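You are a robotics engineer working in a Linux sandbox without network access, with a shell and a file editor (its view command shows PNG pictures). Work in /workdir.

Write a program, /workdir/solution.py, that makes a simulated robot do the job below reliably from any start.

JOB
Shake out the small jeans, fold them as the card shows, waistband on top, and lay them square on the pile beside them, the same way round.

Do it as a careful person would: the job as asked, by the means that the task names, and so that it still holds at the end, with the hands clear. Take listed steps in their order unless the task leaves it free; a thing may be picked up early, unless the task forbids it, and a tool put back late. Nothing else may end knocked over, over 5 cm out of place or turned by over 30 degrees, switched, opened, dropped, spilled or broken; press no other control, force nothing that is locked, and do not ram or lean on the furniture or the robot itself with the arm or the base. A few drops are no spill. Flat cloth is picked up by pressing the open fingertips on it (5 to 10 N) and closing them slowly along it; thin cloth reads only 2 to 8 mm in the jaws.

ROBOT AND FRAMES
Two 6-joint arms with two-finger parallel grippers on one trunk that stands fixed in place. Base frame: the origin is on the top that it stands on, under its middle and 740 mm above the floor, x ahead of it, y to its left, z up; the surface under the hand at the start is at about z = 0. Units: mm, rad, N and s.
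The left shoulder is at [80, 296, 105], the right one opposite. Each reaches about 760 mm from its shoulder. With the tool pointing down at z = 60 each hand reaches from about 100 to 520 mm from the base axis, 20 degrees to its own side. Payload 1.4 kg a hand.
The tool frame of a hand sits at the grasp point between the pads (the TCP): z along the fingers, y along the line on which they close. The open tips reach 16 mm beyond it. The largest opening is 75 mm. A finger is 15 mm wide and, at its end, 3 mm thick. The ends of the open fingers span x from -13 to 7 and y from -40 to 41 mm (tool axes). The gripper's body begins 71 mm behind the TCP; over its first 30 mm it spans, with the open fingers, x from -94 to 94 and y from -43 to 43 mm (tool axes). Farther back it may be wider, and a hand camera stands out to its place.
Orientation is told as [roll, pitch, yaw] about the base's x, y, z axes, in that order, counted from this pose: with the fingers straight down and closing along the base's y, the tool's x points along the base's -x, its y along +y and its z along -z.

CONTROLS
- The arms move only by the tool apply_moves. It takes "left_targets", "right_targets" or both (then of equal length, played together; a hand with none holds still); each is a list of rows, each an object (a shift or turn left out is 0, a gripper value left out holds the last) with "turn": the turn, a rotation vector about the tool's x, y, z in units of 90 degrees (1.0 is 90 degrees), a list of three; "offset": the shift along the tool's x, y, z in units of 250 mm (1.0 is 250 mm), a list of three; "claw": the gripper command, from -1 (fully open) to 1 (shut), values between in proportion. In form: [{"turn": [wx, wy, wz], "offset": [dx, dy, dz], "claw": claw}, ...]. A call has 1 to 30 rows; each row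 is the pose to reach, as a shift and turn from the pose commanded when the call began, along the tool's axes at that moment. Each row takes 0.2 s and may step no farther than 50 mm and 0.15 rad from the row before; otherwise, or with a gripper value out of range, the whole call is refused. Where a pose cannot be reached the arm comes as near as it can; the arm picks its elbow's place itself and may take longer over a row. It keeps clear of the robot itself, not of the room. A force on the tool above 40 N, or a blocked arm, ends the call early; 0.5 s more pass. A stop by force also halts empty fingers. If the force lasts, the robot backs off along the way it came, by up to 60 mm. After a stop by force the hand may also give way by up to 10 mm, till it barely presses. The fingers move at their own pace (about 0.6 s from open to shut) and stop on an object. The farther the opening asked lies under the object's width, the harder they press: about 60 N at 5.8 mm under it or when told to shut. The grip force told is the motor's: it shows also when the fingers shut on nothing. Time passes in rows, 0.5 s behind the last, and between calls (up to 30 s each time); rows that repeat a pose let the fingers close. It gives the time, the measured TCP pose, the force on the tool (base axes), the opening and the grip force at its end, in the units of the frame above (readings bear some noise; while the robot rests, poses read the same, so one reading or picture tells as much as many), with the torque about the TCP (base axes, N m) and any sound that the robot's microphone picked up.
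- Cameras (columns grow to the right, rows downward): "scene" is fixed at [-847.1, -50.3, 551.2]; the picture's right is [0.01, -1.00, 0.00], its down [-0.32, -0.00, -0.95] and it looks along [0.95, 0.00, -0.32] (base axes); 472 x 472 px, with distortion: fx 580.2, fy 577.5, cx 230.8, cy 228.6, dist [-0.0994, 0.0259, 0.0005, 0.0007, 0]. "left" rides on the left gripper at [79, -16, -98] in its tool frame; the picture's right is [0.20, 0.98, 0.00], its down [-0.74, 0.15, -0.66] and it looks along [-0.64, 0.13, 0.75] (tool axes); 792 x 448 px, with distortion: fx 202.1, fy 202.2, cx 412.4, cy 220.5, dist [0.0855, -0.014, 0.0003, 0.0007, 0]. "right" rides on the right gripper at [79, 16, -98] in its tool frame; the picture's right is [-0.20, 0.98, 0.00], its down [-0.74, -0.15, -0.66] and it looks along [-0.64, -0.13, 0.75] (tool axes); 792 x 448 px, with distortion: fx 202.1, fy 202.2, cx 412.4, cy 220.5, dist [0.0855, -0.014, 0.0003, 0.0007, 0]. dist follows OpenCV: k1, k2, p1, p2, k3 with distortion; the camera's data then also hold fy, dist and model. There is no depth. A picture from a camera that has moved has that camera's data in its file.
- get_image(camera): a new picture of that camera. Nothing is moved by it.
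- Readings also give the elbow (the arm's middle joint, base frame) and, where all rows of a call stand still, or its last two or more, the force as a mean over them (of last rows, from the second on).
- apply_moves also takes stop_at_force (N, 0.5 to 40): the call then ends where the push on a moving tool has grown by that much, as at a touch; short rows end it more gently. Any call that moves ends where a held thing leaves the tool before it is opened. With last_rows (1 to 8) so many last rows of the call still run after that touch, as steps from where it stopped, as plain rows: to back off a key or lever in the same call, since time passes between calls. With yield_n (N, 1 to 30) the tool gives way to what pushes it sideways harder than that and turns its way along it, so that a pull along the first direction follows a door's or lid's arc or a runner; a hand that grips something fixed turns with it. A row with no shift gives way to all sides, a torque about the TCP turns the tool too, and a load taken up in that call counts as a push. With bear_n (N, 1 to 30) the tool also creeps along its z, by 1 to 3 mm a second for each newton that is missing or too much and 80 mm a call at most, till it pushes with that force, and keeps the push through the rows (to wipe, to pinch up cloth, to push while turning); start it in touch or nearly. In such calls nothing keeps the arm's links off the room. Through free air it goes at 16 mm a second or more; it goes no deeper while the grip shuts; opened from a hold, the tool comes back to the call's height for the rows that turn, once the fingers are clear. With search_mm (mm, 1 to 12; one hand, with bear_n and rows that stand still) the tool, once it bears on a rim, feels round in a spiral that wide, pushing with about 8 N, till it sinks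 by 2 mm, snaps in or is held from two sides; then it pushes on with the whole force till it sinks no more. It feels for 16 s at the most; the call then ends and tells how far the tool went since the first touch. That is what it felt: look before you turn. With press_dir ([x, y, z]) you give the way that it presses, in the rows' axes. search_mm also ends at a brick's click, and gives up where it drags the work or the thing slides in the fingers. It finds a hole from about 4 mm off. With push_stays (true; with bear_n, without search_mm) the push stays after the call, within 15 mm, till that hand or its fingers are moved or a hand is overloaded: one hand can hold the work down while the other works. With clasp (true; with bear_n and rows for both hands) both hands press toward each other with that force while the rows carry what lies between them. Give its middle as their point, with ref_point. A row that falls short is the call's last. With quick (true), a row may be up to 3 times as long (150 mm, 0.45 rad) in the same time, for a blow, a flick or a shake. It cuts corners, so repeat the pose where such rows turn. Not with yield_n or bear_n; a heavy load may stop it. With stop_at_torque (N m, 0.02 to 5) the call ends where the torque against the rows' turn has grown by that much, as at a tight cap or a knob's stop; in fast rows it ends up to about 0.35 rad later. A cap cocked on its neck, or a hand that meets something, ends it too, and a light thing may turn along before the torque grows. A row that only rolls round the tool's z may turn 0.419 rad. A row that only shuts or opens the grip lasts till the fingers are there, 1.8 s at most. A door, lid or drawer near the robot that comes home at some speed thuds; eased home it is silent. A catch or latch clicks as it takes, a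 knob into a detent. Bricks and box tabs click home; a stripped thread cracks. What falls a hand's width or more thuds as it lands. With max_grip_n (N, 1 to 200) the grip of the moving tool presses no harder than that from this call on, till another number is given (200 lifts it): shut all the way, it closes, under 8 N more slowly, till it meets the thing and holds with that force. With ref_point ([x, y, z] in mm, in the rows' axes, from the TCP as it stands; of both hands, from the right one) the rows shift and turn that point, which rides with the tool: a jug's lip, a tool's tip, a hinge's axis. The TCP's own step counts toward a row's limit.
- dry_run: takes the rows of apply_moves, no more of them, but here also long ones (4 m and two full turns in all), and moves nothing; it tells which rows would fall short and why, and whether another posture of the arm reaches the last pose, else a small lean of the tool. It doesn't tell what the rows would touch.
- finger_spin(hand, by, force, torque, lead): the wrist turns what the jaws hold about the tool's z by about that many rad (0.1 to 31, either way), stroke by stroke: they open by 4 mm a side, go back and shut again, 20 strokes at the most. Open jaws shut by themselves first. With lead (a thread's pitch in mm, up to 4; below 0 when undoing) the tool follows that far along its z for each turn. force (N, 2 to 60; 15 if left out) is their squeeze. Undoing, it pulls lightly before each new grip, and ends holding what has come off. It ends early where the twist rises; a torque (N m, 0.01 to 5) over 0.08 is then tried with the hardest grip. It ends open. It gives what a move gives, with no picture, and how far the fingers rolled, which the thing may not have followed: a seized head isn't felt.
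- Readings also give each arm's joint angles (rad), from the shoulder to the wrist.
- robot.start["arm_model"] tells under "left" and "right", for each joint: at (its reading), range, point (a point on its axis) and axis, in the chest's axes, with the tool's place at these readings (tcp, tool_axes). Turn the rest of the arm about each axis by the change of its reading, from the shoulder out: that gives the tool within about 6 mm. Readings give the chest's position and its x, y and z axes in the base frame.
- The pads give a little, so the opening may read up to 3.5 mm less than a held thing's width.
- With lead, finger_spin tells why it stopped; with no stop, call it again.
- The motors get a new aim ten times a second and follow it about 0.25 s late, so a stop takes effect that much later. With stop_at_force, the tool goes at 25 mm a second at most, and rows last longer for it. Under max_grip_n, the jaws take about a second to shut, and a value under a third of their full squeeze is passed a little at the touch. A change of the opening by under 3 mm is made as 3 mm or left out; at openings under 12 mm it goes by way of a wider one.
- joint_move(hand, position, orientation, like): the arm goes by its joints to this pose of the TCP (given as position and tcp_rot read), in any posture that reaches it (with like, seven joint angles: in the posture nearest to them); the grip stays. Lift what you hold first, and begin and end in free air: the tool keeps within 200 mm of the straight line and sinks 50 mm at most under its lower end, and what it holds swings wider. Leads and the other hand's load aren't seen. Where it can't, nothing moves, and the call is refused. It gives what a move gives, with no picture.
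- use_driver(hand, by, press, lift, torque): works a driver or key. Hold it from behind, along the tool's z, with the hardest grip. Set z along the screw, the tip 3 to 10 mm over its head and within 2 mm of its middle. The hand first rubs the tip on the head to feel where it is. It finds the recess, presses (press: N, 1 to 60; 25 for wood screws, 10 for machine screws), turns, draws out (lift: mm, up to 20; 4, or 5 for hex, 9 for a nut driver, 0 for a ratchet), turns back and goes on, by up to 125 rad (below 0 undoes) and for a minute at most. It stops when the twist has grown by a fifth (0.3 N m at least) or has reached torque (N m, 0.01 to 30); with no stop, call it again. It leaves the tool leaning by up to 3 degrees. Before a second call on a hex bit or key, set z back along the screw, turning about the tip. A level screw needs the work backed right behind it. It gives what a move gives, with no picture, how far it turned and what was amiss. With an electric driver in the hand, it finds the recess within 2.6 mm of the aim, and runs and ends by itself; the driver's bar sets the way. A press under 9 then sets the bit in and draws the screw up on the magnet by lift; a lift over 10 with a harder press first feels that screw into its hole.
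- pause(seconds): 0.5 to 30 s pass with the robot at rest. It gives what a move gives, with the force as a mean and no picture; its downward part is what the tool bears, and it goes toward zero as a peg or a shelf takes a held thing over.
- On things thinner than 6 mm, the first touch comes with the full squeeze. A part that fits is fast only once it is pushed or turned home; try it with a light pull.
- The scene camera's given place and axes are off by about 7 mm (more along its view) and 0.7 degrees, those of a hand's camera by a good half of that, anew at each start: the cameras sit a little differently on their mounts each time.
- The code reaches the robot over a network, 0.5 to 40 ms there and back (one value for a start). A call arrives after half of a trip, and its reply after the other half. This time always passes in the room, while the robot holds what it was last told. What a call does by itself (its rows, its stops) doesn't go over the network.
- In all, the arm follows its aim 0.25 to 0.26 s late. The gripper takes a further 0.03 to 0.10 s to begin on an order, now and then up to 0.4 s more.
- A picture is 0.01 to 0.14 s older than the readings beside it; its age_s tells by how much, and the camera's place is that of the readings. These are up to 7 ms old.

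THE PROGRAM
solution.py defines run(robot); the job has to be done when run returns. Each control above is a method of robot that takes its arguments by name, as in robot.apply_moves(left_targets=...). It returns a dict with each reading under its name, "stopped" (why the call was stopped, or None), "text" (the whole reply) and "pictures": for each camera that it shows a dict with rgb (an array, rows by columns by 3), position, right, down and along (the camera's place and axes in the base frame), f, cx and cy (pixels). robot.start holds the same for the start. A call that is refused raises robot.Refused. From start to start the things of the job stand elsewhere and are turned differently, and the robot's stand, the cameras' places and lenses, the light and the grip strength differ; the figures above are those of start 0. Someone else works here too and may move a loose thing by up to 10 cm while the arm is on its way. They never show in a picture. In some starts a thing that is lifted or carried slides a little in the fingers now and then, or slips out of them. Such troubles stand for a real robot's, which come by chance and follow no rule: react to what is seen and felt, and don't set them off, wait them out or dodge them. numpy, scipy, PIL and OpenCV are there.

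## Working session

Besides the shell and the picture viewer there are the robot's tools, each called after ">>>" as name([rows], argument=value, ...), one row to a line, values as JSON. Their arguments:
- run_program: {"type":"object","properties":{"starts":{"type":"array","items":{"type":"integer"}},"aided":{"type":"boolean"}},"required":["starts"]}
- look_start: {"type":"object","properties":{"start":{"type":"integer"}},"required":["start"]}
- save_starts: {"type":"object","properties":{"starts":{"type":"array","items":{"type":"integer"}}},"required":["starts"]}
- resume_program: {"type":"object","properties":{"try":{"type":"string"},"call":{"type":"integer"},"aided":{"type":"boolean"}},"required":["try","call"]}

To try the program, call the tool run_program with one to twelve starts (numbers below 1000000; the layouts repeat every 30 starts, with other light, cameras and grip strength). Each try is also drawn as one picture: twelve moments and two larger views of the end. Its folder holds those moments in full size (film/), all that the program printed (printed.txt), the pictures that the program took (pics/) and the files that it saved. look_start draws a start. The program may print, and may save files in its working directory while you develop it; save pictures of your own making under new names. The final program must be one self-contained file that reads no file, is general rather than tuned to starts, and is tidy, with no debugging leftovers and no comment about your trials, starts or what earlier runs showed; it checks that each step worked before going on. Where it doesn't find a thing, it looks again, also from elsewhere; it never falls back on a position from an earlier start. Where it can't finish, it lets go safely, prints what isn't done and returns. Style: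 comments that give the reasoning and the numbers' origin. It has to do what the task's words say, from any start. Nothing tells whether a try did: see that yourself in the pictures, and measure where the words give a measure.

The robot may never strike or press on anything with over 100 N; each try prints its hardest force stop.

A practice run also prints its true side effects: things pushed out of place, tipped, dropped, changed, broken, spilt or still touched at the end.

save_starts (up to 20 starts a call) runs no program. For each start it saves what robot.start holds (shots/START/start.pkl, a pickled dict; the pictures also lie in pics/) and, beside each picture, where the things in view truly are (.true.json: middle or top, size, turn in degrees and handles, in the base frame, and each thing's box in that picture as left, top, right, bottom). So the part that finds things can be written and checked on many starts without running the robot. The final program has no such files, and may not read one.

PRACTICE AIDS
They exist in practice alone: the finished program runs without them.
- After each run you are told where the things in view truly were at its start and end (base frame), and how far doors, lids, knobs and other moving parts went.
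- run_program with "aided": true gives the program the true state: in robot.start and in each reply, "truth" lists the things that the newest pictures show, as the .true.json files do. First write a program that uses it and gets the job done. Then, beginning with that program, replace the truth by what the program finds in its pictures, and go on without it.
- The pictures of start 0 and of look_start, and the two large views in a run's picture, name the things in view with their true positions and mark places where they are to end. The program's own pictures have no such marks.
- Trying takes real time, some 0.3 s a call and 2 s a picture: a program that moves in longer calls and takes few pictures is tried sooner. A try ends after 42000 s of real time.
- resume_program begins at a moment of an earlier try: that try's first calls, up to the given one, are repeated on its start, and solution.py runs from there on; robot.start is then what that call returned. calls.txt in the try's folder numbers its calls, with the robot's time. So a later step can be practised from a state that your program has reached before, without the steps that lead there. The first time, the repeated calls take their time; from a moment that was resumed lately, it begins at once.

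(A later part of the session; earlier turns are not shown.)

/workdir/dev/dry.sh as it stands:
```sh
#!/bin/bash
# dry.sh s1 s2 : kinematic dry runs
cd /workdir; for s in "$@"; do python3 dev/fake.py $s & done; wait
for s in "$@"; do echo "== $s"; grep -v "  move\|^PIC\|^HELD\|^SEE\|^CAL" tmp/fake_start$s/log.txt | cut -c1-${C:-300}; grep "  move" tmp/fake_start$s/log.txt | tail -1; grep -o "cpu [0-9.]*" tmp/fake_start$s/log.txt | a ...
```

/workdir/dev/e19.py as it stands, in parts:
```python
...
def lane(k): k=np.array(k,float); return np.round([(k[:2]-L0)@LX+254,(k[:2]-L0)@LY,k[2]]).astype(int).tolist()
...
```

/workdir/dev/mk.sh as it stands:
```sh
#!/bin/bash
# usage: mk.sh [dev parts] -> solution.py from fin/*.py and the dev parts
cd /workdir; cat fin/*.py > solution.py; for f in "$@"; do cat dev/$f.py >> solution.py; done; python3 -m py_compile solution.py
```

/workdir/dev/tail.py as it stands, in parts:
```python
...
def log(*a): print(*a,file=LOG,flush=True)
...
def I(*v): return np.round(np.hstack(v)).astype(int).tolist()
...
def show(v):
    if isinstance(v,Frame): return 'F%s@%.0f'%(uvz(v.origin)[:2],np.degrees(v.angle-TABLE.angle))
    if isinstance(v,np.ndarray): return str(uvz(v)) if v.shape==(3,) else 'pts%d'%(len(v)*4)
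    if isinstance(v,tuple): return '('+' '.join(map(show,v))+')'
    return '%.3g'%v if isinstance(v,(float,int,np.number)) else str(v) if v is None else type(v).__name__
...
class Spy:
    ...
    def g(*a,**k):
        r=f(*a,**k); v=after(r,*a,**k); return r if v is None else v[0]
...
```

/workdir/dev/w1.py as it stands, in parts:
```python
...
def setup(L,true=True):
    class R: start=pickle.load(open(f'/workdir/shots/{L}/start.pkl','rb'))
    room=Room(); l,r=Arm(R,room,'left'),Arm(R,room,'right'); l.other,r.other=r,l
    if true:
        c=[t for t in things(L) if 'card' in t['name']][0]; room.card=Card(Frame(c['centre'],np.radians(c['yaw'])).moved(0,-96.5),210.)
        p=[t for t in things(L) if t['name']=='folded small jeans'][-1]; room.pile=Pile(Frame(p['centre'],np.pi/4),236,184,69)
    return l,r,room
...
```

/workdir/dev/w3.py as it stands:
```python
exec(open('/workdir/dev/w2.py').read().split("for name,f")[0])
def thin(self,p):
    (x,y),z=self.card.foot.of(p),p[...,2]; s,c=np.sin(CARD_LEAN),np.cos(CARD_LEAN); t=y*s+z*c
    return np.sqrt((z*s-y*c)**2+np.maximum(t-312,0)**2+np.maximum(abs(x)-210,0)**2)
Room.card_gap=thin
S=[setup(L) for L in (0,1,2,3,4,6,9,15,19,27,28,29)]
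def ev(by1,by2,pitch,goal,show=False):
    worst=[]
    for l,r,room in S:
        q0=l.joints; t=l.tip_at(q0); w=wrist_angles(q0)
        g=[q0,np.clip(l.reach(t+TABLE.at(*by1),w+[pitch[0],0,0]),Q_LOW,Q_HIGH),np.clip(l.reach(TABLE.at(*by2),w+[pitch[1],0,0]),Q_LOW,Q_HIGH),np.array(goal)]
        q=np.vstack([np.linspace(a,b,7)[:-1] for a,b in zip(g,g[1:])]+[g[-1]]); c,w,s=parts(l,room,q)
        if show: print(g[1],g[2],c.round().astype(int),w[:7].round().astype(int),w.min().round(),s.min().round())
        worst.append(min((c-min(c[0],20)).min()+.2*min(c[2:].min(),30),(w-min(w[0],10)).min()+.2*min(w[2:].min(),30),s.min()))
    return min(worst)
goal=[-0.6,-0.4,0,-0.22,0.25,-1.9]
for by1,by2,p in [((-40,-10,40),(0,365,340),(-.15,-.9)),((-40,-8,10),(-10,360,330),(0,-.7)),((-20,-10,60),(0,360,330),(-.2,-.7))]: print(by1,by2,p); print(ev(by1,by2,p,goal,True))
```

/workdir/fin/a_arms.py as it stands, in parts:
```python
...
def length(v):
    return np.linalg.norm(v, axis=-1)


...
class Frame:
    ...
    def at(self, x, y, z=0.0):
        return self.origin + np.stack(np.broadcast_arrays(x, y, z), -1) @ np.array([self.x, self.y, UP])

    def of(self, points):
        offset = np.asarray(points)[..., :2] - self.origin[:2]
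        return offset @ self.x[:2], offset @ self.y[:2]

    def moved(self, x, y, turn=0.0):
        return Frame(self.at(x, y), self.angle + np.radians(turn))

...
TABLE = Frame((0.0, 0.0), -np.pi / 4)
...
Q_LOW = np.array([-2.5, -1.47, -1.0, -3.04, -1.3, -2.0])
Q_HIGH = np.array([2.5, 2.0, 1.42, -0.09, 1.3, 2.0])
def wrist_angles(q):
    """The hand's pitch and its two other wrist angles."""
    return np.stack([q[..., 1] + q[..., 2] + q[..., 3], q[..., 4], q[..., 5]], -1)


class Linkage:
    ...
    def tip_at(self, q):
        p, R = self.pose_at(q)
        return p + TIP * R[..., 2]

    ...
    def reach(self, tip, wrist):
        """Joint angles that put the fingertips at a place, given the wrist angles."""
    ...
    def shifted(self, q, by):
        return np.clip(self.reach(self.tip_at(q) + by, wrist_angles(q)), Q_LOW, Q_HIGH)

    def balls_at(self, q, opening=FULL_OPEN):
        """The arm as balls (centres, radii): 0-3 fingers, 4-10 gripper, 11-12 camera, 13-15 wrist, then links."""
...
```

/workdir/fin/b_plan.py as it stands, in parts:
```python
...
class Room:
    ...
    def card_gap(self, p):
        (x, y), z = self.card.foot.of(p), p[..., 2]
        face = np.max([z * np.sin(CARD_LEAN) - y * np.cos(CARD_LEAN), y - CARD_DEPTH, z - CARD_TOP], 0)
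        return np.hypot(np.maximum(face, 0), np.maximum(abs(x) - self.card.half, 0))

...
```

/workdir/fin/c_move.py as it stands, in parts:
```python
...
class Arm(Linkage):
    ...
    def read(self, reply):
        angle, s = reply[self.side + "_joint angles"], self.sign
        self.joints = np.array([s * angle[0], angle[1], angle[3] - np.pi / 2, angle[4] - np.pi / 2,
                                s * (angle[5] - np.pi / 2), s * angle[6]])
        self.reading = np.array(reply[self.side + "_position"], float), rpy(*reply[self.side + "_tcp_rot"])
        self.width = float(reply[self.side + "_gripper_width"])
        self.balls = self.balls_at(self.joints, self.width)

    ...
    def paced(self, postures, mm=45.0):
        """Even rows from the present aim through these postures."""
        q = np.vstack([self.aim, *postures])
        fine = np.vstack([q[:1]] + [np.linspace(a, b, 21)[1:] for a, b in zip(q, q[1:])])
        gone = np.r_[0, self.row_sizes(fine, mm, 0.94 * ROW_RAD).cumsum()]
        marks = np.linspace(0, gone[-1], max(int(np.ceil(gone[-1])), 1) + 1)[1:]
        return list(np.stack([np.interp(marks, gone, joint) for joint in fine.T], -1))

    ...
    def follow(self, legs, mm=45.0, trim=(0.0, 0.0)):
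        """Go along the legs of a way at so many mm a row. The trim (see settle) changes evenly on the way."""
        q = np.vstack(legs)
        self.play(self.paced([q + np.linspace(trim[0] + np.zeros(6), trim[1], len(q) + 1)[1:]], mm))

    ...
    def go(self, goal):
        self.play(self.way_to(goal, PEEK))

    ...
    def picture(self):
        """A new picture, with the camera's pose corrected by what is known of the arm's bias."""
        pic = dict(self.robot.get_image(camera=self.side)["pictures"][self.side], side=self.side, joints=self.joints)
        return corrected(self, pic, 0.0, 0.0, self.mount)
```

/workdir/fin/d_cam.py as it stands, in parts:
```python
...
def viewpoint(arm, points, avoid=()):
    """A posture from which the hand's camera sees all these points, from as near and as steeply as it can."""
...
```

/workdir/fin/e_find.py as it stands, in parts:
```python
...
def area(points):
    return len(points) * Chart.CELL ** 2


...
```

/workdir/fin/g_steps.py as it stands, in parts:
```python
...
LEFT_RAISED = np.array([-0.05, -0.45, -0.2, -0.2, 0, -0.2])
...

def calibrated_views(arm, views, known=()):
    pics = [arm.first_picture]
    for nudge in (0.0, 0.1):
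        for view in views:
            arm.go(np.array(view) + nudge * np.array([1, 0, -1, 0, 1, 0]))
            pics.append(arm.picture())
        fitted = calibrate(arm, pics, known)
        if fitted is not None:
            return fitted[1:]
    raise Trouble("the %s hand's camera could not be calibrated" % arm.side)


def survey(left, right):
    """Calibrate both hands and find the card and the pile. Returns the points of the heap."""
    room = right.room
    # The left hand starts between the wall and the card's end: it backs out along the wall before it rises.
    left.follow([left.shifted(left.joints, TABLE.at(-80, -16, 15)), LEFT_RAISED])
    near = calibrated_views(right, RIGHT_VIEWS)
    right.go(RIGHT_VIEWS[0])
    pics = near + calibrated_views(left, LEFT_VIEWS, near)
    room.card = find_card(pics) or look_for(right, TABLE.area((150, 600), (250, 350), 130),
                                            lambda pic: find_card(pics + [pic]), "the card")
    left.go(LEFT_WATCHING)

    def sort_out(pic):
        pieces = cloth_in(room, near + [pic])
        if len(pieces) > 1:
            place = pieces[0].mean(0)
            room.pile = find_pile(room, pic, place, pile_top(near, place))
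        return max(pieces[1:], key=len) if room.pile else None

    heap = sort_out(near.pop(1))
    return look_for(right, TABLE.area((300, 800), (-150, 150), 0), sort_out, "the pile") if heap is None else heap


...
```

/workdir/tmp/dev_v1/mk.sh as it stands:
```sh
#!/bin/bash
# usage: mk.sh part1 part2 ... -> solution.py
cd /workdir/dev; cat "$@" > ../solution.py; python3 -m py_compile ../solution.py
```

>>> run_program(starts=[2,34,66,97,129,163,194,226,257,296,329,349], aided=true)

```text
start 2: the program ran to its end; ended at 44 s after 24 calls; force stops 0; side effects: none; picture: runs/027_start2/film.png
truly, at the start (base frame, mm): small jeans middle [198.0, -84.0, 19.0], its own corners (two of the hem, then the upper outer ends) [[123.0, -365.0, 10.0], [282.0, -135.0, 5.0], [270.0, -137.0, 8.0], [200.0, -41.0, 2.0]], the middle of its top edge [286.0, -42.0, 3.0], 39% lying open; folded small jeans middle [494.0, -481.0, 64.0], turned -45.0 degrees; folded small jeans middle [484.0, -484.0, 39.0], turned -44.0 degrees; folded small jeans middle [495.0, -481.0, 13.0], turned -46.0 degrees; jeans folding card middle [465.0, 30.0, 133.0], turned -46.0 degrees
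truly, at the end (base frame, mm): small jeans middle [198.0, -84.0, 19.0], its own corners (two of the hem, then the upper outer ends) [[123.0, -365.0, 10.0], [282.0, -135.0, 5.0], [270.0, -137.0, 8.0], [200.0, -41.0, 2.0]], the middle of its top edge [286.0, -42.0, 3.0], 39% lying open; jeans folding card middle [465.0, 30.0, 133.0], turned -46.0 degrees; folded small jeans middle [494.0, -481.0, 64.0], turned -45.0 degrees; folded small jeans middle [484.0, -484.0, 39.0], turned -44.0 degrees; folded small jeans middle [495.0, -481.0, 13.0], turned -46.0 degrees
crash <run_path>.Trouble: stop

start 34: the program ran to its end; ended at 44 s after 24 calls; force stops 0; side effects: none; picture: runs/027_start34/film.png
truly, at the start (base frame, mm): small jeans middle [185.0, -111.0, 19.0], its own corners (two of the hem, then the upper outer ends) [[148.0, -400.0, 10.0], [275.0, -151.0, 5.0], [263.0, -154.0, 8.0], [182.0, -68.0, 2.0]], the middle of its top edge [267.0, -58.0, 3.0], 39% lying open; folded small jeans middle [494.0, -481.0, 64.0], turned -45.0 degrees; folded small jeans middle [484.0, -484.0, 39.0], turned -44.0 degrees; folded small jeans middle [495.0, -481.0, 13.0], turned -46.0 degrees; jeans folding card middle [473.0, 5.0, 133.0], turned -41.0 degrees
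truly, at the end (base frame, mm): small jeans middle [185.0, -111.0, 19.0], its own corners (two of the hem, then the upper outer ends) [[148.0, -400.0, 10.0], [275.0, -151.0, 5.0], [263.0, -154.0, 8.0], [182.0, -68.0, 2.0]], the middle of its top edge [267.0, -58.0, 3.0], 39% lying open; jeans folding card middle [473.0, 5.0, 133.0], turned -41.0 degrees; folded small jeans middle [494.0, -481.0, 64.0], turned -45.0 degrees; folded small jeans middle [484.0, -484.0, 39.0], turned -44.0 degrees; folded small jeans middle [495.0, -481.0, 13.0], turned -46.0 degrees
crash <run_path>.Trouble: stop

start 66: the program ran to its end; ended at 44 s after 24 calls; force stops 0; side effects: none; picture: runs/027_start66/film.png
truly, at the start (base frame, mm): small jeans middle [215.0, -147.0, 19.0], its own corners (two of the hem, then the upper outer ends) [[260.0, -434.0, 10.0], [313.0, -160.0, 5.0], [302.0, -166.0, 8.0], [200.0, -107.0, 2.0]], the middle of its top edge [279.0, -73.0, 3.0], 39% lying open; folded small jeans middle [494.0, -481.0, 64.0], turned -45.0 degrees; folded small jeans middle [484.0, -484.0, 39.0], turned -44.0 degrees; folded small jeans middle [495.0, -481.0, 13.0], turned -46.0 degrees; jeans folding card middle [449.0, 6.0, 133.0], turned -49.0 degrees
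truly, at the end (base frame, mm): small jeans middle [215.0, -147.0, 19.0], its own corners (two of the hem, then the upper outer ends) [[260.0, -434.0, 10.0], [313.0, -160.0, 5.0], [302.0, -166.0, 8.0], [200.0, -107.0, 2.0]], the middle of its top edge [279.0, -73.0, 3.0], 39% lying open; jeans folding card middle [449.0, 6.0, 133.0], turned -49.0 degrees; folded small jeans middle [494.0, -481.0, 64.0], turned -45.0 degrees; folded small jeans middle [484.0, -484.0, 39.0], turned -44.0 degrees; folded small jeans middle [495.0, -481.0, 13.0], turned -46.0 degrees
crash <run_path>.Trouble: stop

start 97: the program ran to its end; ended at 1 s after 1 calls; force stops 0; side effects: none; picture: runs/027_start97/film.png
truly, at the start (base frame, mm): small jeans middle [212.0, -90.0, 19.0], its own corners (two of the hem, then the upper outer ends) [[151.0, -375.0, 10.0], [299.0, -137.0, 5.0], [287.0, -139.0, 8.0], [212.0, -47.0, 2.0]], the middle of its top edge [298.0, -44.0, 3.0], 39% lying open; folded small jeans middle [494.0, -481.0, 64.0], turned -45.0 degrees; jeans folding card middle [551.0, -126.0, 133.0], turned -46.0 degrees; folded small jeans middle [484.0, -484.0, 39.0], turned -44.0 degrees; folded small jeans middle [495.0, -481.0, 13.0], turned -46.0 degrees
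truly, at the end (base frame, mm): small jeans middle [212.0, -90.0, 19.0], its own corners (two of the hem, then the upper outer ends) [[151.0, -375.0, 10.0], [299.0, -137.0, 5.0], [287.0, -139.0, 8.0], [212.0, -47.0, 2.0]], the middle of its top edge [298.0, -44.0, 3.0], 39% lying open; folded small jeans middle [494.0, -481.0, 64.0], turned -45.0 degrees; jeans folding card middle [551.0, -126.0, 133.0], turned -46.0 degrees; folded small jeans middle [484.0, -484.0, 39.0], turned -44.0 degrees; folded small jeans middle [495.0, -481.0, 13.0], turned -46.0 degrees
crash <run_path>.Trouble: the left arm was stopped (stopped in row 3 (left hand): the arm was blocked; the commanded pose is now the measured one)

start 129: the program ran to its end; ended at 47 s after 26 calls; force stops 0; side effects: none; picture: runs/027_start129/film.png
truly, at the start (base frame, mm): small jeans middle [249.0, -150.0, 19.0], its own corners (two of the hem, then the upper outer ends) [[153.0, -425.0, 10.0], [329.0, -208.0, 5.0], [317.0, -208.0, 8.0], [255.0, -108.0, 2.0]], the middle of its top edge [340.0, -115.0, 3.0], 39% lying open; folded small jeans middle [494.0, -481.0, 64.0], turned -45.0 degrees; folded small jeans middle [484.0, -484.0, 39.0], turned -44.0 degrees; folded small jeans middle [495.0, -481.0, 13.0], turned -46.0 degrees; jeans folding card middle [442.0, 65.0, 133.0], turned -44.0 degrees
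truly, at the end (base frame, mm): small jeans middle [249.0, -150.0, 19.0], its own corners (two of the hem, then the upper outer ends) [[153.0, -425.0, 10.0], [329.0, -208.0, 5.0], [317.0, -208.0, 8.0], [255.0, -108.0, 2.0]], the middle of its top edge [340.0, -115.0, 3.0], 39% lying open; jeans folding card middle [442.0, 65.0, 133.0], turned -44.0 degrees; folded small jeans middle [494.0, -481.0, 64.0], turned -45.0 degrees; folded small jeans middle [484.0, -484.0, 39.0], turned -44.0 degrees; folded small jeans middle [495.0, -481.0, 13.0], turned -46.0 degrees
crash <run_path>.Trouble: stop

start 163: the program ran to its end; ended at 44 s after 24 calls; force stops 0; side effects: none; picture: runs/027_start163/film.png
truly, at the start (base frame, mm): small jeans middle [258.0, -160.0, 19.0], its own corners (two of the hem, then the upper outer ends) [[134.0, -423.0, 10.0], [331.0, -225.0, 5.0], [319.0, -225.0, 8.0], [268.0, -118.0, 2.0]], the middle of its top edge [352.0, -135.0, 3.0], 39% lying open; folded small jeans middle [494.0, -481.0, 64.0], turned -45.0 degrees; folded small jeans middle [484.0, -484.0, 39.0], turned -44.0 degrees; folded small jeans middle [495.0, -481.0, 13.0], turned -46.0 degrees; jeans folding card middle [489.0, -9.0, 133.0], turned -38.0 degrees
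truly, at the end (base frame, mm): small jeans middle [258.0, -160.0, 19.0], its own corners (two of the hem, then the upper outer ends) [[134.0, -423.0, 10.0], [331.0, -225.0, 5.0], [319.0, -225.0, 8.0], [268.0, -118.0, 2.0]], the middle of its top edge [352.0, -135.0, 3.0], 39% lying open; jeans folding card middle [489.0, -9.0, 133.0], turned -38.0 degrees; folded small jeans middle [494.0, -481.0, 64.0], turned -45.0 degrees; folded small jeans middle [484.0, -484.0, 39.0], turned -44.0 degrees; folded small jeans middle [495.0, -481.0, 13.0], turned -46.0 degrees
crash <run_path>.Trouble: stop

start 194: the program ran to its end; ended at 44 s after 24 calls; force stops 0; side effects: none; picture: runs/027_start194/film.png
truly, at the start (base frame, mm): small jeans middle [220.0, -109.0, 19.0], its own corners (two of the hem, then the upper outer ends) [[117.0, -382.0, 10.0], [299.0, -169.0, 5.0], [286.0, -169.0, 8.0], [226.0, -67.0, 2.0]], the middle of its top edge [311.0, -77.0, 3.0], 39% lying open; folded small jeans middle [494.0, -481.0, 64.0], turned -45.0 degrees; folded small jeans middle [484.0, -484.0, 39.0], turned -44.0 degrees; folded small jeans middle [495.0, -481.0, 13.0], turned -46.0 degrees; jeans folding card middle [475.0, -13.0, 133.0], turned -44.0 degrees
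truly, at the end (base frame, mm): small jeans middle [220.0, -109.0, 19.0], its own corners (two of the hem, then the upper outer ends) [[117.0, -382.0, 10.0], [299.0, -169.0, 5.0], [286.0, -169.0, 8.0], [226.0, -67.0, 2.0]], the middle of its top edge [311.0, -77.0, 3.0], 39% lying open; jeans folding card middle [475.0, -13.0, 133.0], turned -44.0 degrees; folded small jeans middle [494.0, -481.0, 64.0], turned -45.0 degrees; folded small jeans middle [484.0, -484.0, 39.0], turned -44.0 degrees; folded small jeans middle [495.0, -481.0, 13.0], turned -46.0 degrees
crash <run_path>.Trouble: stop

start 226: the program ran to its end; ended at 44 s after 24 calls; force stops 0; side effects: none; picture: runs/027_start226/film.png
truly, at the start (base frame, mm): small jeans middle [243.0, -119.0, 19.0], its own corners (two of the hem, then the upper outer ends) [[185.0, -404.0, 10.0], [330.0, -165.0, 5.0], [318.0, -167.0, 8.0], [243.0, -76.0, 2.0]], the middle of its top edge [329.0, -72.0, 3.0], 40% lying open; folded small jeans middle [494.0, -481.0, 64.0], turned -45.0 degrees; folded small jeans middle [484.0, -484.0, 39.0], turned -44.0 degrees; folded small jeans middle [495.0, -481.0, 13.0], turned -46.0 degrees; jeans folding card middle [549.0, -51.0, 133.0], turned -50.0 degrees
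truly, at the end (base frame, mm): small jeans middle [243.0, -119.0, 19.0], its own corners (two of the hem, then the upper outer ends) [[185.0, -404.0, 10.0], [330.0, -165.0, 5.0], [318.0, -167.0, 8.0], [243.0, -76.0, 2.0]], the middle of its top edge [329.0, -72.0, 3.0], 40% lying open; jeans folding card middle [549.0, -51.0, 133.0], turned -50.0 degrees; folded small jeans middle [494.0, -481.0, 64.0], turned -45.0 degrees; folded small jeans middle [484.0, -484.0, 39.0], turned -44.0 degrees; folded small jeans middle [495.0, -481.0, 13.0], turned -46.0 degrees
crash <run_path>.Trouble: stop

start 257: the program ran to its end; ended at 45 s after 24 calls; force stops 0; side effects: none; picture: runs/027_start257/film.png
truly, at the start (base frame, mm): small jeans middle [213.0, -70.0, 19.0], its own corners (two of the hem, then the upper outer ends) [[182.0, -359.0, 10.0], [305.0, -108.0, 5.0], [293.0, -111.0, 8.0], [209.0, -27.0, 2.0]], the middle of its top edge [294.0, -16.0, 3.0], 39% lying open; folded small jeans middle [494.0, -481.0, 64.0], turned -45.0 degrees; folded small jeans middle [484.0, -484.0, 39.0], turned -44.0 degrees; folded small jeans middle [495.0, -481.0, 13.0], turned -46.0 degrees; jeans folding card middle [514.0, -49.0, 133.0], turned -52.0 degrees
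truly, at the end (base frame, mm): small jeans middle [213.0, -70.0, 19.0], its own corners (two of the hem, then the upper outer ends) [[182.0, -359.0, 10.0], [305.0, -108.0, 5.0], [293.0, -111.0, 8.0], [209.0, -27.0, 2.0]], the middle of its top edge [294.0, -16.0, 3.0], 39% lying open; jeans folding card middle [514.0, -49.0, 133.0], turned -52.0 degrees; folded small jeans middle [494.0, -481.0, 64.0], turned -45.0 degrees; folded small jeans middle [484.0, -484.0, 39.0], turned -44.0 degrees; folded small jeans middle [495.0, -481.0, 13.0], turned -46.0 degrees
crash <run_path>.Trouble: stop

start 296: the program ran to its end; ended at 45 s after 24 calls; force stops 0; side effects: none; picture: runs/027_start296/film.png
truly, at the start (base frame, mm): small jeans middle [200.0, -177.0, 19.0], its own corners (two of the hem, then the upper outer ends) [[151.0, -464.0, 10.0], [288.0, -220.0, 5.0], [276.0, -223.0, 8.0], [198.0, -134.0, 2.0]], the middle of its top edge [283.0, -127.0, 3.0], 39% lying open; folded small jeans middle [494.0, -481.0, 64.0], turned -45.0 degrees; folded small jeans middle [484.0, -484.0, 39.0], turned -44.0 degrees; folded small jeans middle [495.0, -481.0, 13.0], turned -46.0 degrees; jeans folding card middle [545.0, -67.0, 133.0], turned -41.0 degrees
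truly, at the end (base frame, mm): small jeans middle [200.0, -177.0, 19.0], its own corners (two of the hem, then the upper outer ends) [[151.0, -464.0, 10.0], [288.0, -220.0, 5.0], [276.0, -223.0, 8.0], [198.0, -134.0, 2.0]], the middle of its top edge [283.0, -127.0, 3.0], 39% lying open; jeans folding card middle [545.0, -67.0, 133.0], turned -41.0 degrees; folded small jeans middle [494.0, -481.0, 64.0], turned -45.0 degrees; folded small jeans middle [484.0, -484.0, 39.0], turned -44.0 degrees; folded small jeans middle [495.0, -481.0, 13.0], turned -46.0 degrees
crash <run_path>.Trouble: stop

start 329: the program ran to its end; ended at 45 s after 24 calls; force stops 0; side effects: none; picture: runs/027_start329/film.png
truly, at the start (base frame, mm): small jeans middle [236.0, -154.0, 19.0], its own corners (two of the hem, then the upper outer ends) [[158.0, -435.0, 10.0], [319.0, -207.0, 5.0], [307.0, -208.0, 8.0], [239.0, -111.0, 2.0]], the middle of its top edge [324.0, -114.0, 3.0], 39% lying open; folded small jeans middle [494.0, -481.0, 64.0], turned -45.0 degrees; folded small jeans middle [484.0, -484.0, 39.0], turned -44.0 degrees; jeans folding card middle [394.0, 41.0, 133.0], turned -39.0 degrees; folded small jeans middle [495.0, -481.0, 13.0], turned -46.0 degrees
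truly, at the end (base frame, mm): small jeans middle [236.0, -154.0, 19.0], its own corners (two of the hem, then the upper outer ends) [[158.0, -435.0, 10.0], [319.0, -207.0, 5.0], [307.0, -208.0, 8.0], [239.0, -111.0, 2.0]], the middle of its top edge [324.0, -114.0, 3.0], 39% lying open; jeans folding card middle [394.0, 41.0, 133.0], turned -39.0 degrees; folded small jeans middle [494.0, -481.0, 64.0], turned -45.0 degrees; folded small jeans middle [484.0, -484.0, 39.0], turned -44.0 degrees; folded small jeans middle [495.0, -481.0, 13.0], turned -46.0 degrees
crash <run_path>.Trouble: stop

start 349: the program ran to its end; ended at 45 s after 24 calls; force stops 0; side effects: kid jeans is still touched; picture: runs/027_start349/film.png
truly, at the start (base frame, mm): small jeans middle [221.0, -106.0, 19.0], its own corners (two of the hem, then the upper outer ends) [[202.0, -396.0, 10.0], [314.0, -140.0, 5.0], [302.0, -144.0, 8.0], [215.0, -63.0, 2.0]], the middle of its top edge [299.0, -48.0, 3.0], 39% lying open; folded small jeans middle [494.0, -481.0, 64.0], turned -45.0 degrees; folded small jeans middle [484.0, -484.0, 39.0], turned -44.0 degrees; jeans folding card middle [399.0, 42.0, 133.0], turned -39.0 degrees; folded small jeans middle [495.0, -481.0, 13.0], turned -46.0 degrees
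truly, at the end (base frame, mm): small jeans middle [221.0, -106.0, 19.0], its own corners (two of the hem, then the upper outer ends) [[202.0, -396.0, 10.0], [314.0, -140.0, 5.0], [302.0, -144.0, 8.0], [215.0, -63.0, 2.0]], the middle of its top edge [299.0, -48.0, 3.0], 39% lying open; jeans folding card middle [399.0, 42.0, 133.0], turned -39.0 degrees; folded small jeans middle [494.0, -481.0, 64.0], turned -45.0 degrees; folded small jeans middle [484.0, -484.0, 39.0], turned -44.0 degrees; folded small jeans middle [495.0, -481.0, 13.0], turned -46.0 degrees
crash <run_path>.Trouble: stop
```

```bash
cd /workdir && cat runs/027_start34/log.txt | grep -v "^PIC" | cut -c1-200; for d in runs/027_*; do echo $d $(grep -m1 "  move" $d/log.txt | cut -d' ' -f13-) $(grep "^ERR\|changed" $d/log.txt); done; cat runs/027_start97/calls.txt | cut -c1-400
```

```text
  move survey l 8 t 2.1 cpu 0.0 wall 2 tip [5, 402, 334] err [0, 1, -3] F [0, 1, -2] w 75.0 
  move survey r 17 t 6.1 cpu 0.0 wall 4 tip [464, 21, 313] err [0, -1, 2] F [0, 0, 1] w 14.6 
  move survey r 7 t 8.1 cpu 0.0 wall 7 tip [730, 30, 348] err [-2, 1, 2] F [-3, 3, -3] w 14.6 
  move survey r 13 t 11.3 cpu 0.0 wall 10 tip [264, 48, 238] err [1, 1, 2] F [1, 0, 2] w 14.6 
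  move survey r 10 t 13.8 cpu 0.0 wall 12 tip [249, 113, 309] err [0, -1, -2] F [0, 0, -1] w 14.6 
CAL right True [-0.  -0.2 -0.4  1.2 -0.3 -1. ] [ 3.4  0.  -3.6]
  move survey r 7 t 17.5 cpu 1.8 wall 24 tip [461, 23, 307] err [0, 0, -1] F [0, 1, 0] w 14.6 
  move survey l 11 t 20.2 cpu 0.0 wall 26 tip [111, 222, 312] err [-1, 2, 1] F [0, 0, 1] w 13.9 
  move survey l 4 t 21.6 cpu 0.0 wall 27 tip [51, 79, 312] err [-2, 1, 1] F [1, 0, 0] w 13.9 
  move survey l 12 t 24.5 cpu 0.0 wall 30 tip [-45, 76, 236] err [2, 1, 0] F [0, -1, 0] w 13.9 
  move survey l 18 t 28.7 cpu 0.0 wall 34 tip [101, 213, 322] err [0, -1, -2] F [1, 0, -1] w 13.9 
CAL left True [-0.  -0.1  0.2 -3.5  0.2 -0.7] [-14.8   5.8   2.3]
SEE find_card (F[339, 237]@4 230)
  move survey l 2 t 36.0 cpu 6.3 wall 62 tip [82, 208, 372] err [0, 0, -1] F [0, -1, 1] w 13.9 
SEE pile_top 69
SEE find_pile (F[689, 6]@90 232 182 69)
  move peel.look_at_jeans r 10 t 39.0 cpu 0.6 wall 64 tip [248, 103, 428] err [1, 1, 1] F [-2, 0, -2] w 14.6 
SEE heap_axes F[234, 26]@136
SEE outermost [344, 140, 0]
  plan peel.pinch gap [7] tip [0, 0, 0, 0, 0, 0, 39, 0, 0] turn ['0/1/0', '0/0/0', '0/0/0', '1/0/1', '1/1/1', '26/39/41', '49/44/27', '8/8/4', '8/8/1']
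  move peel.pinch r 10 t 43.1 cpu 1.5 wall 69 tip [310, 102, 95] err [1, 2, 4] F [-1, 0, 1] w 14.6 
SEE changed 0
  move peel.pinch r 3 t 44.4 cpu 0.0 wall 71 tip [310, 101, 31] err [1, 1, 3] F [2, 1, 1] w 75.0 
ERR pile [0, -3, -64] (F[689, 6]@90 232 182 69)
ERR card [1, -4, 0]
Traceback (most recent call last):
  File "solution.py", line 1198, in run
    _run(Spy(robot))
    ~~~~^^^^^^^^^^^^
  File "solution.py", line 1130, in run
    take_corner(right, peel(right, survey(left, right)))
                       ~~~~^^^^^^^^^^^^^^^^^^^^^^^^^^^^
  File "solution.py", line 939, in peel
    way = pinch(arm, Grip(tip.moved(-40, 53), 6, FULL_OPEN, 0, 0, FULL_OPEN, 7, np.eye(3)), chart, back)
  File "solution.py", line 831, in pinch
    trim = touch_down(arm, q[0], grip.force)
  File "solution.py", line 1208, in touch_down
    raise Trouble('stop')
<run_path>.Trouble: stop

runs/027_start129 tip [5, 401, 336] err [0, 0, -1] F [-1, 1, 0] w 75.0 SEE changed 0 ERR pile [1, -3, -64] (F[690, 6]@90 236 184 69) ERR card [11, -3, 0]
runs/027_start163 tip [7, 402, 333] err [2, 1, -4] F [-1, 0, -2] w 75.0 SEE changed 0 ERR pile [1, -3, -64] (F[690, 6]@90 232 184 72) ERR card [7, 5, 2]
runs/027_start194 tip [5, 401, 335] err [0, 0, -2] F [1, 1, -2] w 74.9 SEE changed 0 ERR pile [1, -2, -64] (F[690, 7]@90 234 184 69) ERR card [-4, -2, 0]
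runs/027_start2 tip [3, 401, 336] err [-2, 0, -1] F [1, -1, -1] w 75.0 SEE changed 0 ERR pile [3, -3, -64] (F[692, 6]@90 236 184 69) ERR card [9, -2, 1]
runs/027_start226 tip [6, 400, 335] err [1, -1, -2] F [1, 2, -1] w 75.2 SEE changed 0 ERR pile [1, -2, -64] (F[690, 7]@90 234 184 69) ERR card [9, 4, 3]
runs/027_start257 tip [6, 401, 333] err [1, 0, -4] F [0, 0, -2] w 75.0 SEE changed 0 ERR pile [1, -4, -64] (F[690, 5]@90 234 184 69) ERR card [2, 1, 1]
runs/027_start296 tip [7, 400, 333] err [2, -1, -4] F [0, 0, 0] w 75.0 SEE changed 0 ERR pile [-1, -5, -64] (F[688, 4]@90 236 184 69) ERR card [-6, -3, 0]
runs/027_start329 tip [5, 403, 335] err [0, 2, -2] F [0, 0, -1] w 75.0 SEE changed 0 ERR pile [2, 0, -64] (F[691, 9]@90 238 186 66) ERR card [0, -1, 0]
runs/027_start34 tip [5, 402, 334] err [0, 1, -3] F [0, 1, -2] w 75.0 SEE changed 0 ERR pile [0, -3, -64] (F[689, 6]@90 232 182 69) ERR card [1, -4, 0]
runs/027_start349 tip [6, 399, 334] err [1, -2, -3] F [0, 0, -1] w 75.0 SEE changed 0 ERR pile [1, -1, -64] (F[690, 8]@90 236 184 69) ERR card [3, -4, 0]
runs/027_start66 tip [6, 400, 336] err [1, -1, -1] F [1, 0, 1] w 75.0 SEE changed 0 ERR pile [-1, -2, -64] (F[688, 7]@90 234 184 69) ERR card [5, -3, 2]
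runs/027_start97 tip [-15, 374, 118] err [-20, -27, -219] F [0, 1, -1] w 75.0 stopped in row 3 (left hand): the arm was blocked; the commanded pose is now the measured one
1 1.1 s apply_moves
```

```bash
cd /workdir && cat > dev/w5.py <<'EOF'
exec(open('/workdir/dev/w3.py').read().split("S=[setup")[0])
for L in (7,6,19):
    l,r,room=setup(L); g=[l.joints,l.shifted(l.joints,TABLE.at(-80,-16,15)),np.array([-0.05,-0.45,-0.2,-0.2,0,-0.2])]
    q=np.array([l.joints]+l.paced(g[1:])); b,rad=l.balls_at(q); v=TABLE.of(b)[1]+rad
    print(L); 
    for k in range(len(q)): print(q[k],v[k].argmax(),v[k].max().round(),np.round(TABLE.of(l.tip_at(q[k]))),l.tip_at(q[k])[2].round(), (v[k][[6,7,8,9,10,13,14,15]]).round())
EOF
python3 dev/w5.py
```

```text
7
[-0.2   0.07  0.2  -0.26  0.01 -0.2 ] 14 484.0 [ 38. 382.] 106.0 [482. 414. 470. 427. 448. 451. 484. 458.]
[-0.11 -0.07  0.3  -0.22  0.01 -0.2 ] 14 486.0 [ -1. 378.] 115.0 [479. 417. 466. 427. 446. 450. 486. 456.]
[-0.02 -0.21  0.39 -0.18  0.01 -0.2 ] 14 482.0 [-39. 367.] 121.0 [469. 413. 456. 421. 438. 441. 482. 448.]
[-0.02 -0.25  0.32 -0.18  0.01 -0.2 ] 14 478.0 [-28. 379.] 144.0 [473. 418. 458. 424. 437. 438. 478. 439.]
[-0.02 -0.28  0.23 -0.18  0.   -0.2 ] 6 476.0 [-15. 389.] 171.0 [476. 420. 460. 425. 435. 433. 472. 427.]
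[-0.03 -0.32  0.15 -0.19  0.   -0.2 ] 6 477.0 [ -5. 398.] 201.0 [477. 420. 459. 424. 430. 425. 462. 413.]
[-0.03 -0.35  0.06 -0.19  0.   -0.2 ] 6 474.0 [  2. 403.] 233.0 [474. 416. 455. 419. 423. 415. 450. 397.]
[-0.04 -0.38 -0.03 -0.19  0.   -0.2 ] 6 468.0 [  7. 405.] 267.0 [468. 409. 448. 412. 413. 402. 435. 380.]
[-0.04 -0.42 -0.11 -0.2   0.   -0.2 ] 6 459.0 [  8. 405.] 302.0 [459. 398. 439. 402. 401. 387. 418. 360.]
[-0.05 -0.45 -0.2  -0.2   0.   -0.2 ] 6 447.0 [  5. 401.] 337.0 [447. 385. 427. 389. 386. 371. 398. 339.]
6
[-0.2   0.06  0.21 -0.27  0.   -0.2 ] 14 482.0 [ 40. 382.] 106.0 [481. 412. 468. 426. 446. 449. 482. 455.]
[-0.11 -0.09  0.31 -0.23  0.   -0.2 ] 14 483.0 [ -3. 377.] 116.0 [477. 415. 464. 425. 444. 447. 483. 452.]
[-0.02 -0.23  0.39 -0.19  0.   -0.2 ] 14 478.0 [-38. 368.] 124.0 [468. 412. 454. 420. 435. 438. 478. 442.]
[-0.03 -0.27  0.29 -0.19  0.   -0.2 ] 6 473.0 [-22. 382.] 153.0 [473. 417. 458. 423. 435. 434. 473. 432.]
[-0.03 -0.3   0.2  -0.19  0.   -0.2 ] 6 476.0 [ -9. 393.] 185.0 [476. 419. 459. 423. 432. 427. 465. 418.]
[-0.04 -0.34  0.1  -0.19  0.   -0.2 ] 6 474.0 [  1. 401.] 221.0 [474. 416. 456. 420. 425. 418. 454. 402.]
[-0.04 -0.38 -0.   -0.2   0.   -0.2 ] 6 469.0 [  6. 405.] 258.0 [469. 410. 450. 413. 415. 405. 438. 383.]
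[-0.05 -0.41 -0.1  -0.2   0.   -0.2 ] 6 460.0 [  8. 405.] 297.0 [460. 399. 440. 403. 402. 389. 420. 362.]
[-0.05 -0.45 -0.2  -0.2   0.   -0.2 ] 6 447.0 [  5. 401.] 337.0 [447. 385. 427. 389. 386. 371. 398. 339.]
19
[-0.2   0.07  0.18 -0.23  0.   -0.2 ] 14 484.0 [ 38. 382.] 112.0 [483. 414. 470. 427. 448. 451. 484. 458.]
[-0.11 -0.07  0.27 -0.19  0.   -0.2 ] 14 486.0 [ -1. 378.] 122.0 [479. 417. 466. 428. 446. 450. 486. 456.]
[-0.02 -0.2   0.37 -0.15  0.   -0.2 ] 14 482.0 [-39. 367.] 127.0 [469. 413. 456. 422. 438. 441. 482. 448.]
[-0.02 -0.25  0.3  -0.16  0.   -0.2 ] 14 478.0 [-28. 378.] 149.0 [473. 418. 458. 424. 437. 438. 478. 438.]
[-0.02 -0.28  0.21 -0.16  0.   -0.2 ] 6 476.0 [-16. 389.] 175.0 [476. 420. 459. 425. 435. 432. 471. 426.]
[-0.03 -0.31  0.13 -0.17  0.   -0.2 ] 6 476.0 [ -6. 397.] 204.0 [476. 419. 458. 423. 430. 424. 462. 412.]
[-0.03 -0.35  0.05 -0.18  0.   -0.2 ] 6 473.0 [  1. 402.] 235.0 [473. 415. 454. 418. 422. 414. 449. 397.]
[-0.04 -0.38 -0.03 -0.19  0.   -0.2 ] 6 467.0 [  6. 405.] 268.0 [467. 408. 448. 411. 412. 402. 435. 379.]
[-0.04 -0.42 -0.12 -0.19  0.   -0.2 ] 6 459.0 [  7. 404.] 302.0 [459. 398. 439. 401. 400. 387. 417. 360.]
[-0.05 -0.45 -0.2  -0.2   0.   -0.2 ] 6 447.0 [  5. 401.] 337.0 [447. 385. 427. 389. 386. 371. 398. 339.]
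```

View /workdir/runs/027_start97/film.png

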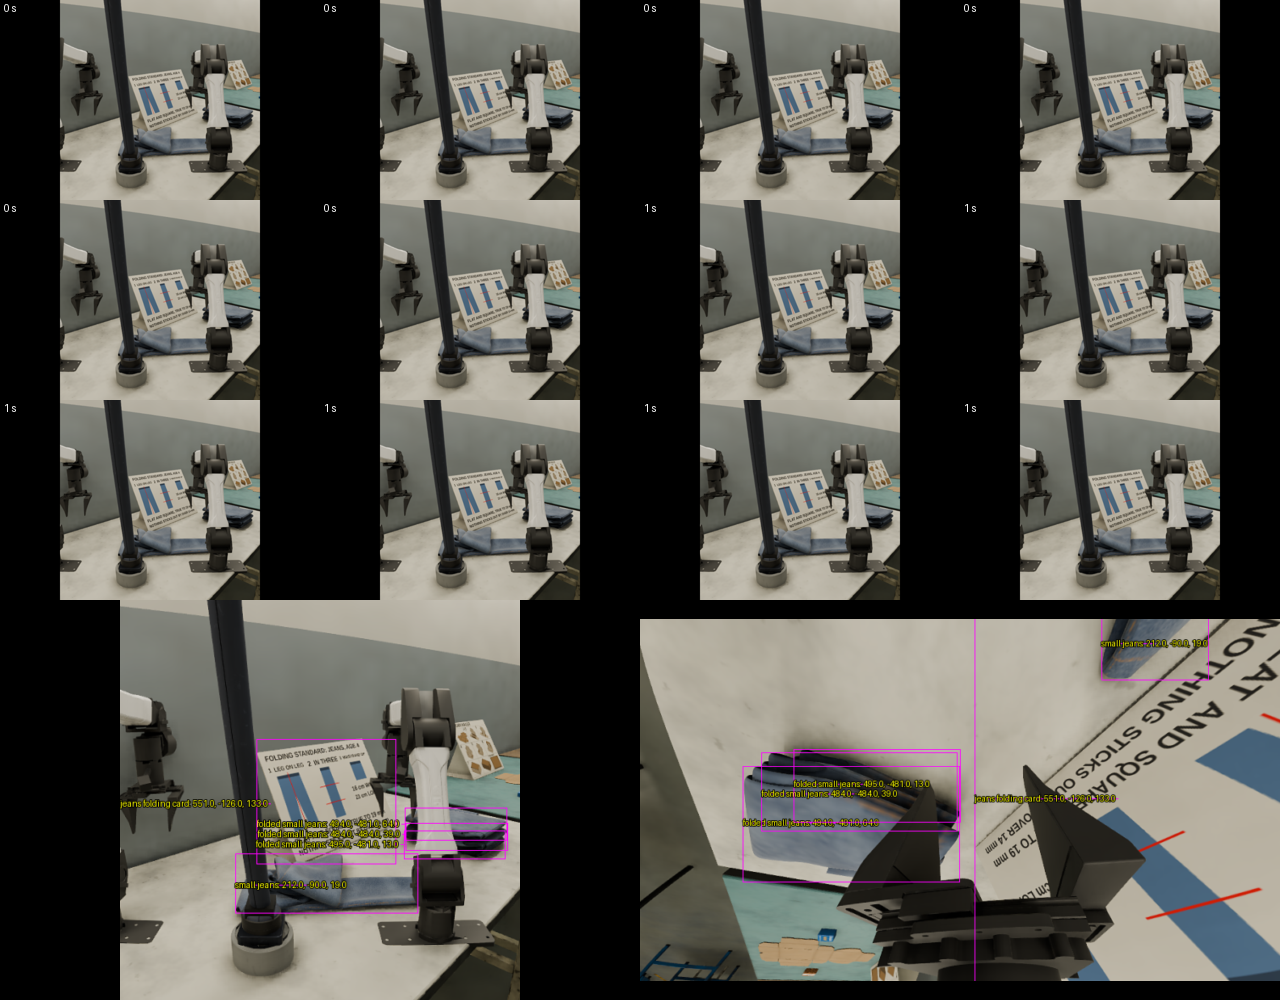

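```bash
cd /workdir && cat > dev/w4.py <<'EOF'
exec(open('/workdir/dev/w3.py').read().split("S=[setup")[0])
S=[setup(L) for L in range(30)]
def parts(a,room,q,o):
    b,r=a.balls_at(q,o); return (room.card_gap(b)-r).min(-1),(TABLE.of(b)[1]+r).max(-1)
for o in (75.,14.):
 for by,dw in [((-80,-16,15),(0,0,0)),((-80,-35,10),(0,0,0)),((-80,-45,10),(0,0,0)),((-80,-20,20),(-.15,0,0)),((-70,-10,25),(-.25,0,0)),((-80,-20,20),(-.15,0,.2))]:
    W=[]
    for L,(l,r,room) in enumerate(S):
        g=[l.joints,np.clip(l.reach(l.tip+TABLE.at(*by),wrist_angles(l.joints)+dw),Q_LOW,Q_HIGH),np.array([-0.05,-0.45,-0.2,-0.2,0,-0.2])]
        q=np.vstack([np.linspace(a,b,9)[:-1] for a,b in zip(g,g[1:])]+[g[-1]]); c,w=parts(l,room,q,o)
        W.append((L,c[0],c.min(),w[0],w[2]-w[0],w[4]-w[0],w[4:].max()-w[0]))
    W=np.round(W).astype(int); print(o,by,dw,W[np.argsort(W[:,2])[:4],:3].tolist(), W[:,4:].max(0))
EOF
python3 dev/w4.py
```

```text
75.0 (-80, -16, 15) (0, 0, 0) [[6, -11, -11], [1, -3, -3], [4, -1, -1], [19, 1, -1]] [2 3 3]
75.0 (-80, -35, 10) (0, 0, 0) [[6, -11, -11], [28, 0, -10], [29, 0, -8], [19, 1, -7]] [-4 -8 -8]
75.0 (-80, -45, 10) (0, 0, 0) [[28, 0, -18], [29, 0, -13], [6, -11, -11], [19, 1, -11]] [ -6 -14 -14]
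75.0 (-80, -20, 20) (-0.15, 0, 0) [[6, -11, -11], [28, 0, -8], [1, -3, -3], [4, -1, -1]] [-3 -9 -9]
75.0 (-70, -10, 25) (-0.25, 0, 0) [[6, -11, -11], [28, 0, -9], [1, -3, -3], [4, -1, -1]] [-4 -9 -9]
75.0 (-80, -20, 20) (-0.15, 0, 0.2) [[28, 0, -15], [6, -11, -11], [29, 0, -7], [19, 1, -6]] [ -6 -13 -13]
14.0 (-80, -16, 15) (0, 0, 0) [[6, -11, -11], [1, -3, -3], [4, -1, -1], [28, 0, 0]] [2 3 3]
14.0 (-80, -35, 10) (0, 0, 0) [[6, -11, -11], [28, 0, -10], [19, 1, -7], [29, 0, -7]] [ -4 -10 -10]
14.0 (-80, -45, 10) (0, 0, 0) [[28, 0, -18], [29, 0, -13], [6, -11, -11], [19, 1, -11]] [ -7 -14 -14]
14.0 (-80, -20, 20) (-0.15, 0, 0) [[6, -11, -11], [28, 0, -8], [1, -3, -3], [4, -1, -1]] [-3 -9 -9]
14.0 (-70, -10, 25) (-0.25, 0, 0) [[6, -11, -11], [28, 0, -9], [1, -3, -3], [4, -1, -1]] [ -4 -10 -10]
14.0 (-80, -20, 20) (-0.15, 0, 0.2) [[28, 0, -15], [6, -11, -11], [29, 0, -7], [19, 1, -6]] [ -6 -14 -14]
```

```bash
cd /workdir && python3 - <<'EOF'
p='/workdir/fin/g_steps.py'; s=open(p).read()
s=s.replace('''    # The left hand starts between the wall and the card's end: it backs out along the wall before it rises.
    left.follow([left.shifted(left.joints, TABLE.at(-80, -16, 15)), LEFT_RAISED])
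''','''    leave_wall(left)
''').replace('''def calibrated_views(''','''def leave_wall(left):
    """The left hand starts between the wall and the card's end: it backs out, wrist first, before it rises."""
    out = left.reach(left.tip + TABLE.at(-80, -20, 20), wrist_angles(left.joints) - [0.15, 0, 0])
    try:
        left.follow([np.clip(out, Q_LOW, Q_HIGH), LEFT_RAISED])
    except Trouble:     # it brushed the wall
        left.follow([left.shifted(left.joints, TABLE.at(-30, -40, 20)), LEFT_RAISED])


def calibrated_views(''')
open(p,'w').write(s)
EOF
cat > dev/x1.py <<'EOF'
VL=[[(200,110,490,80,-10),(320,125,360,70,-50),(410,110,270,85,-75),(435,30,205,90,-70),(450,-60,150,90,-55),(460,-150,22,90,-50)],
    [(200,105,480,80,-10),(320,120,340,70,-50),(420,125,235,90,-85),(440,10,185,90,-70),(455,-80,130,90,-55),(462,-150,40,90,-50)],
    [(200,95,480,80,-10),(320,110,330,70,-50),(425,115,175,90,-85),(440,20,215,90,-70),(452,-60,130,90,-55),(462,-140,22,90,-50)],
    [(200,105,480,110,-10),(320,120,340,110,-50),(425,120,215,105,-85),(445,10,165,95,-70),(455,-95,90,90,-55),(465,-185,35,90,-50)]]
LAYS=[VL[(N+k)%4] for k in range(5)]; _fc=free_corner; STATE['lays']=0
def free_corner(*a):
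    r=_fc(*a); t=REC[-1]['truth']; STATE['lays']+=1
    log('LAY',(N+STATE['lays']-1)%4,I(length(np.subtract(*t['own_corners'][2:]))),show(r)); return r if STATE['lays']>=3 else None
az=(134,150,170)[N%3]
DRAG=[(-510,665,az+10,28),(-410,615,az,20),(-310,578,az-10,15),(-200,500,(az+90)/2,10)]+DRAG[4:]
FOLD_BACK=FOLD_BACK[:4]+[FOLD_BACK[4:],[(240,110,75,-28,-90),(230,70,50,-35,-90),(195,45,38,-40,-90)],[(225,100,75,-28,-90),(220,50,45,-35,-90),(190,50,40,-40,-90)]][N//4]
log('PAR az',az,'fold',N//4)
def after_run():
    a=ARMS['right']; p=a.room.pile; a.go(viewpoint(a,p.middle.area((-150,150),(-125,125),100))); a.picture(); log('END',REC[-1]['truth'])
EOF
dev/mk.sh tail x1 && C=200 dev/dry.sh 97 329 | grep -v "join\|peel\|take"
```

```text
== 97
PAR az 134 fold 0
  plan spread gap [26] tip [0, 0, 0, 0, 0, 0, 0] turn ['2/1/2', '4/9/9', '9/4/9', '5/16/17', '2/2/2', '3/2/4', '1/7/7']
LAY 3 [119] [432, 95, 0]
  plan spread gap [19] tip [0, 0, 0, 0] turn ['1/1/1', '7/5/8', '5/5/7', '18/5/18']
  plan spread gap [24] tip [0, 0, 0, 0, 0, 0, 0] turn ['1/0/1', '14/9/17', '7/6/6', '2/13/13', '1/4/4', '1/5/5', '1/5/5']
LAY 0 [119] [432, 95, 0]
  plan spread gap [19] tip [0, 0, 0, 0] turn ['1/1/1', '7/5/8', '5/5/7', '18/5/18']
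  plan spread gap [22] tip [0, 0, 0, 0, 0, 0, 0] turn ['1/1/1', '15/9/17', '8/6/4', '4/16/17', '2/2/3', '1/6/6', '1/5/5']
LAY 1 [119] [432, 95, 0]
  plan fold_waist_back gap [50] tip [0, 0, 0, 0, 0, 0, 0, 0] turn ['1/1/1', '3/3/4', '2/3/3', '2/1/2', '1/3/3', '3/2/4', '5/1/5', '3/2/3']
  plan fold_waist_back gap [13] tip [0, 0, 0, 0, 0, 0, 0, 0] turn ['1/1/0', '8/6/10', '10/5/9', '7/3/8', '5/4/5', '13/6/13', '8/5/10', '8/9/11']
  plan fold_waist_back gap [19] tip [0, 0, 0, 0] turn ['1/4/4', '2/6/6', '4/11/12', '6/12/11']
  plan lay_on_pile.pinch gap [16] tip [0, 0, 0, 0, 0, 0, 0, 0, 0, 0, 0, 0, 0, 0, 0, 0, 0] turn ['4/0/4', '0/0/0', '1/0/1', '1/0/1', '1/1/1', '3/3/4', '1/5/5', '13/1/13', '14/4/15', '4/1/4', '3/1/3', '
END {'name': 'small jeans', 'centre': [212.0, -90.0, 19.0], 'corners': [[91.0, 46.0, 20.0], [151.0, -375.0, 10.0], [255.0, -364.0, 9.0], [295.0, 7.0, 30.0]], 'top_z': 74.0, 'own_corners': [[151.0, -37
  move run r 13 t 146.2 cpu 0.2 wall 29 tip [630, 119, 314] err [0, 0, 0] F [1, 0, 0] w 14.0 
cpu 28.1
== 329
PAR az 150 fold 2
  plan spread gap [19] tip [0, 0, 0, 0, 0, 0, 0] turn ['0/0/1', '16/9/19', '6/5/4', '1/10/10', '3/3/4', '1/3/3', '1/5/5']
LAY 2 [119] [432, 95, 0]
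  plan spread gap [19] tip [0, 0, 0, 0] turn ['1/1/1', '7/4/8', '5/5/7', '18/5/18']
  plan spread gap [33] tip [0, 0, 0, 0, 0, 0, 0] turn ['1/1/1', '2/9/8', '8/5/9', '5/16/17', '2/2/2', '3/2/4', '1/7/7']
LAY 3 [119] [432, 95, 0]
  plan spread gap [19] tip [0, 0, 0, 0] turn ['1/1/1', '7/5/8', '5/5/7', '18/5/18']
  plan spread gap [24] tip [0, 0, 0, 0, 0, 0, 0] turn ['1/0/1', '14/9/17', '7/6/6', '2/13/13', '1/4/4', '1/5/5', '1/5/5']
LAY 0 [119] [432, 95, 0]
  plan fold_waist_back gap [73] tip [0, 0, 0, 0, 0, 0, 0, 0] turn ['1/1/1', '3/1/3', '1/1/1', '1/3/3', '1/3/3', '1/5/5', '3/1/3', '2/2/2']
  plan fold_waist_back gap [15] tip [0, 0, 0, 0, 0, 0, 0, 0] turn ['1/1/1', '8/7/10', '10/5/9', '7/3/8', '5/5/6', '8/7/8', '5/9/10', '10/7/12']
  plan fold_waist_back gap [19] tip [0, 0, 0, 0] turn ['1/4/4', '2/5/5', '4/11/11', '6/11/11']
  plan lay_on_pile.pinch gap [20] tip [0, 0, 0, 0, 0, 0, 0, 0, 0, 0, 0, 0, 0, 0, 0, 0, 0] turn ['4/0/4', '0/0/0', '0/0/0', '1/0/1', '1/1/1', '3/3/4', '1/5/5', '14/1/14', '15/4/16', '5/1/5', '4/0/4', '
END {'name': 'small jeans', 'centre': [236.0, -154.0, 19.0], 'corners': [[123.0, -11.0, 20.0], [158.0, -435.0, 10.0], [262.0, -431.0, 9.0], [324.0, -62.0, 30.0]], 'top_z': 74.0, 'own_corners': [[158.0
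  move run r 15 t 146.4 cpu 0.2 wall 29 tip [656, 134, 378] err [0, 0, 0] F [0, 0, 0] w 14.0 
cpu 28.3
```

```bash
cd /workdir && cat >> dev/x1.py <<'EOF'
_fl=find_legs
def find_legs(room,pic,lane): return _fl(room,pic,lane) or lane.moved(-415,-90,-5)
EOF
dev/mk.sh tail x1
```

```text
(no output)
```

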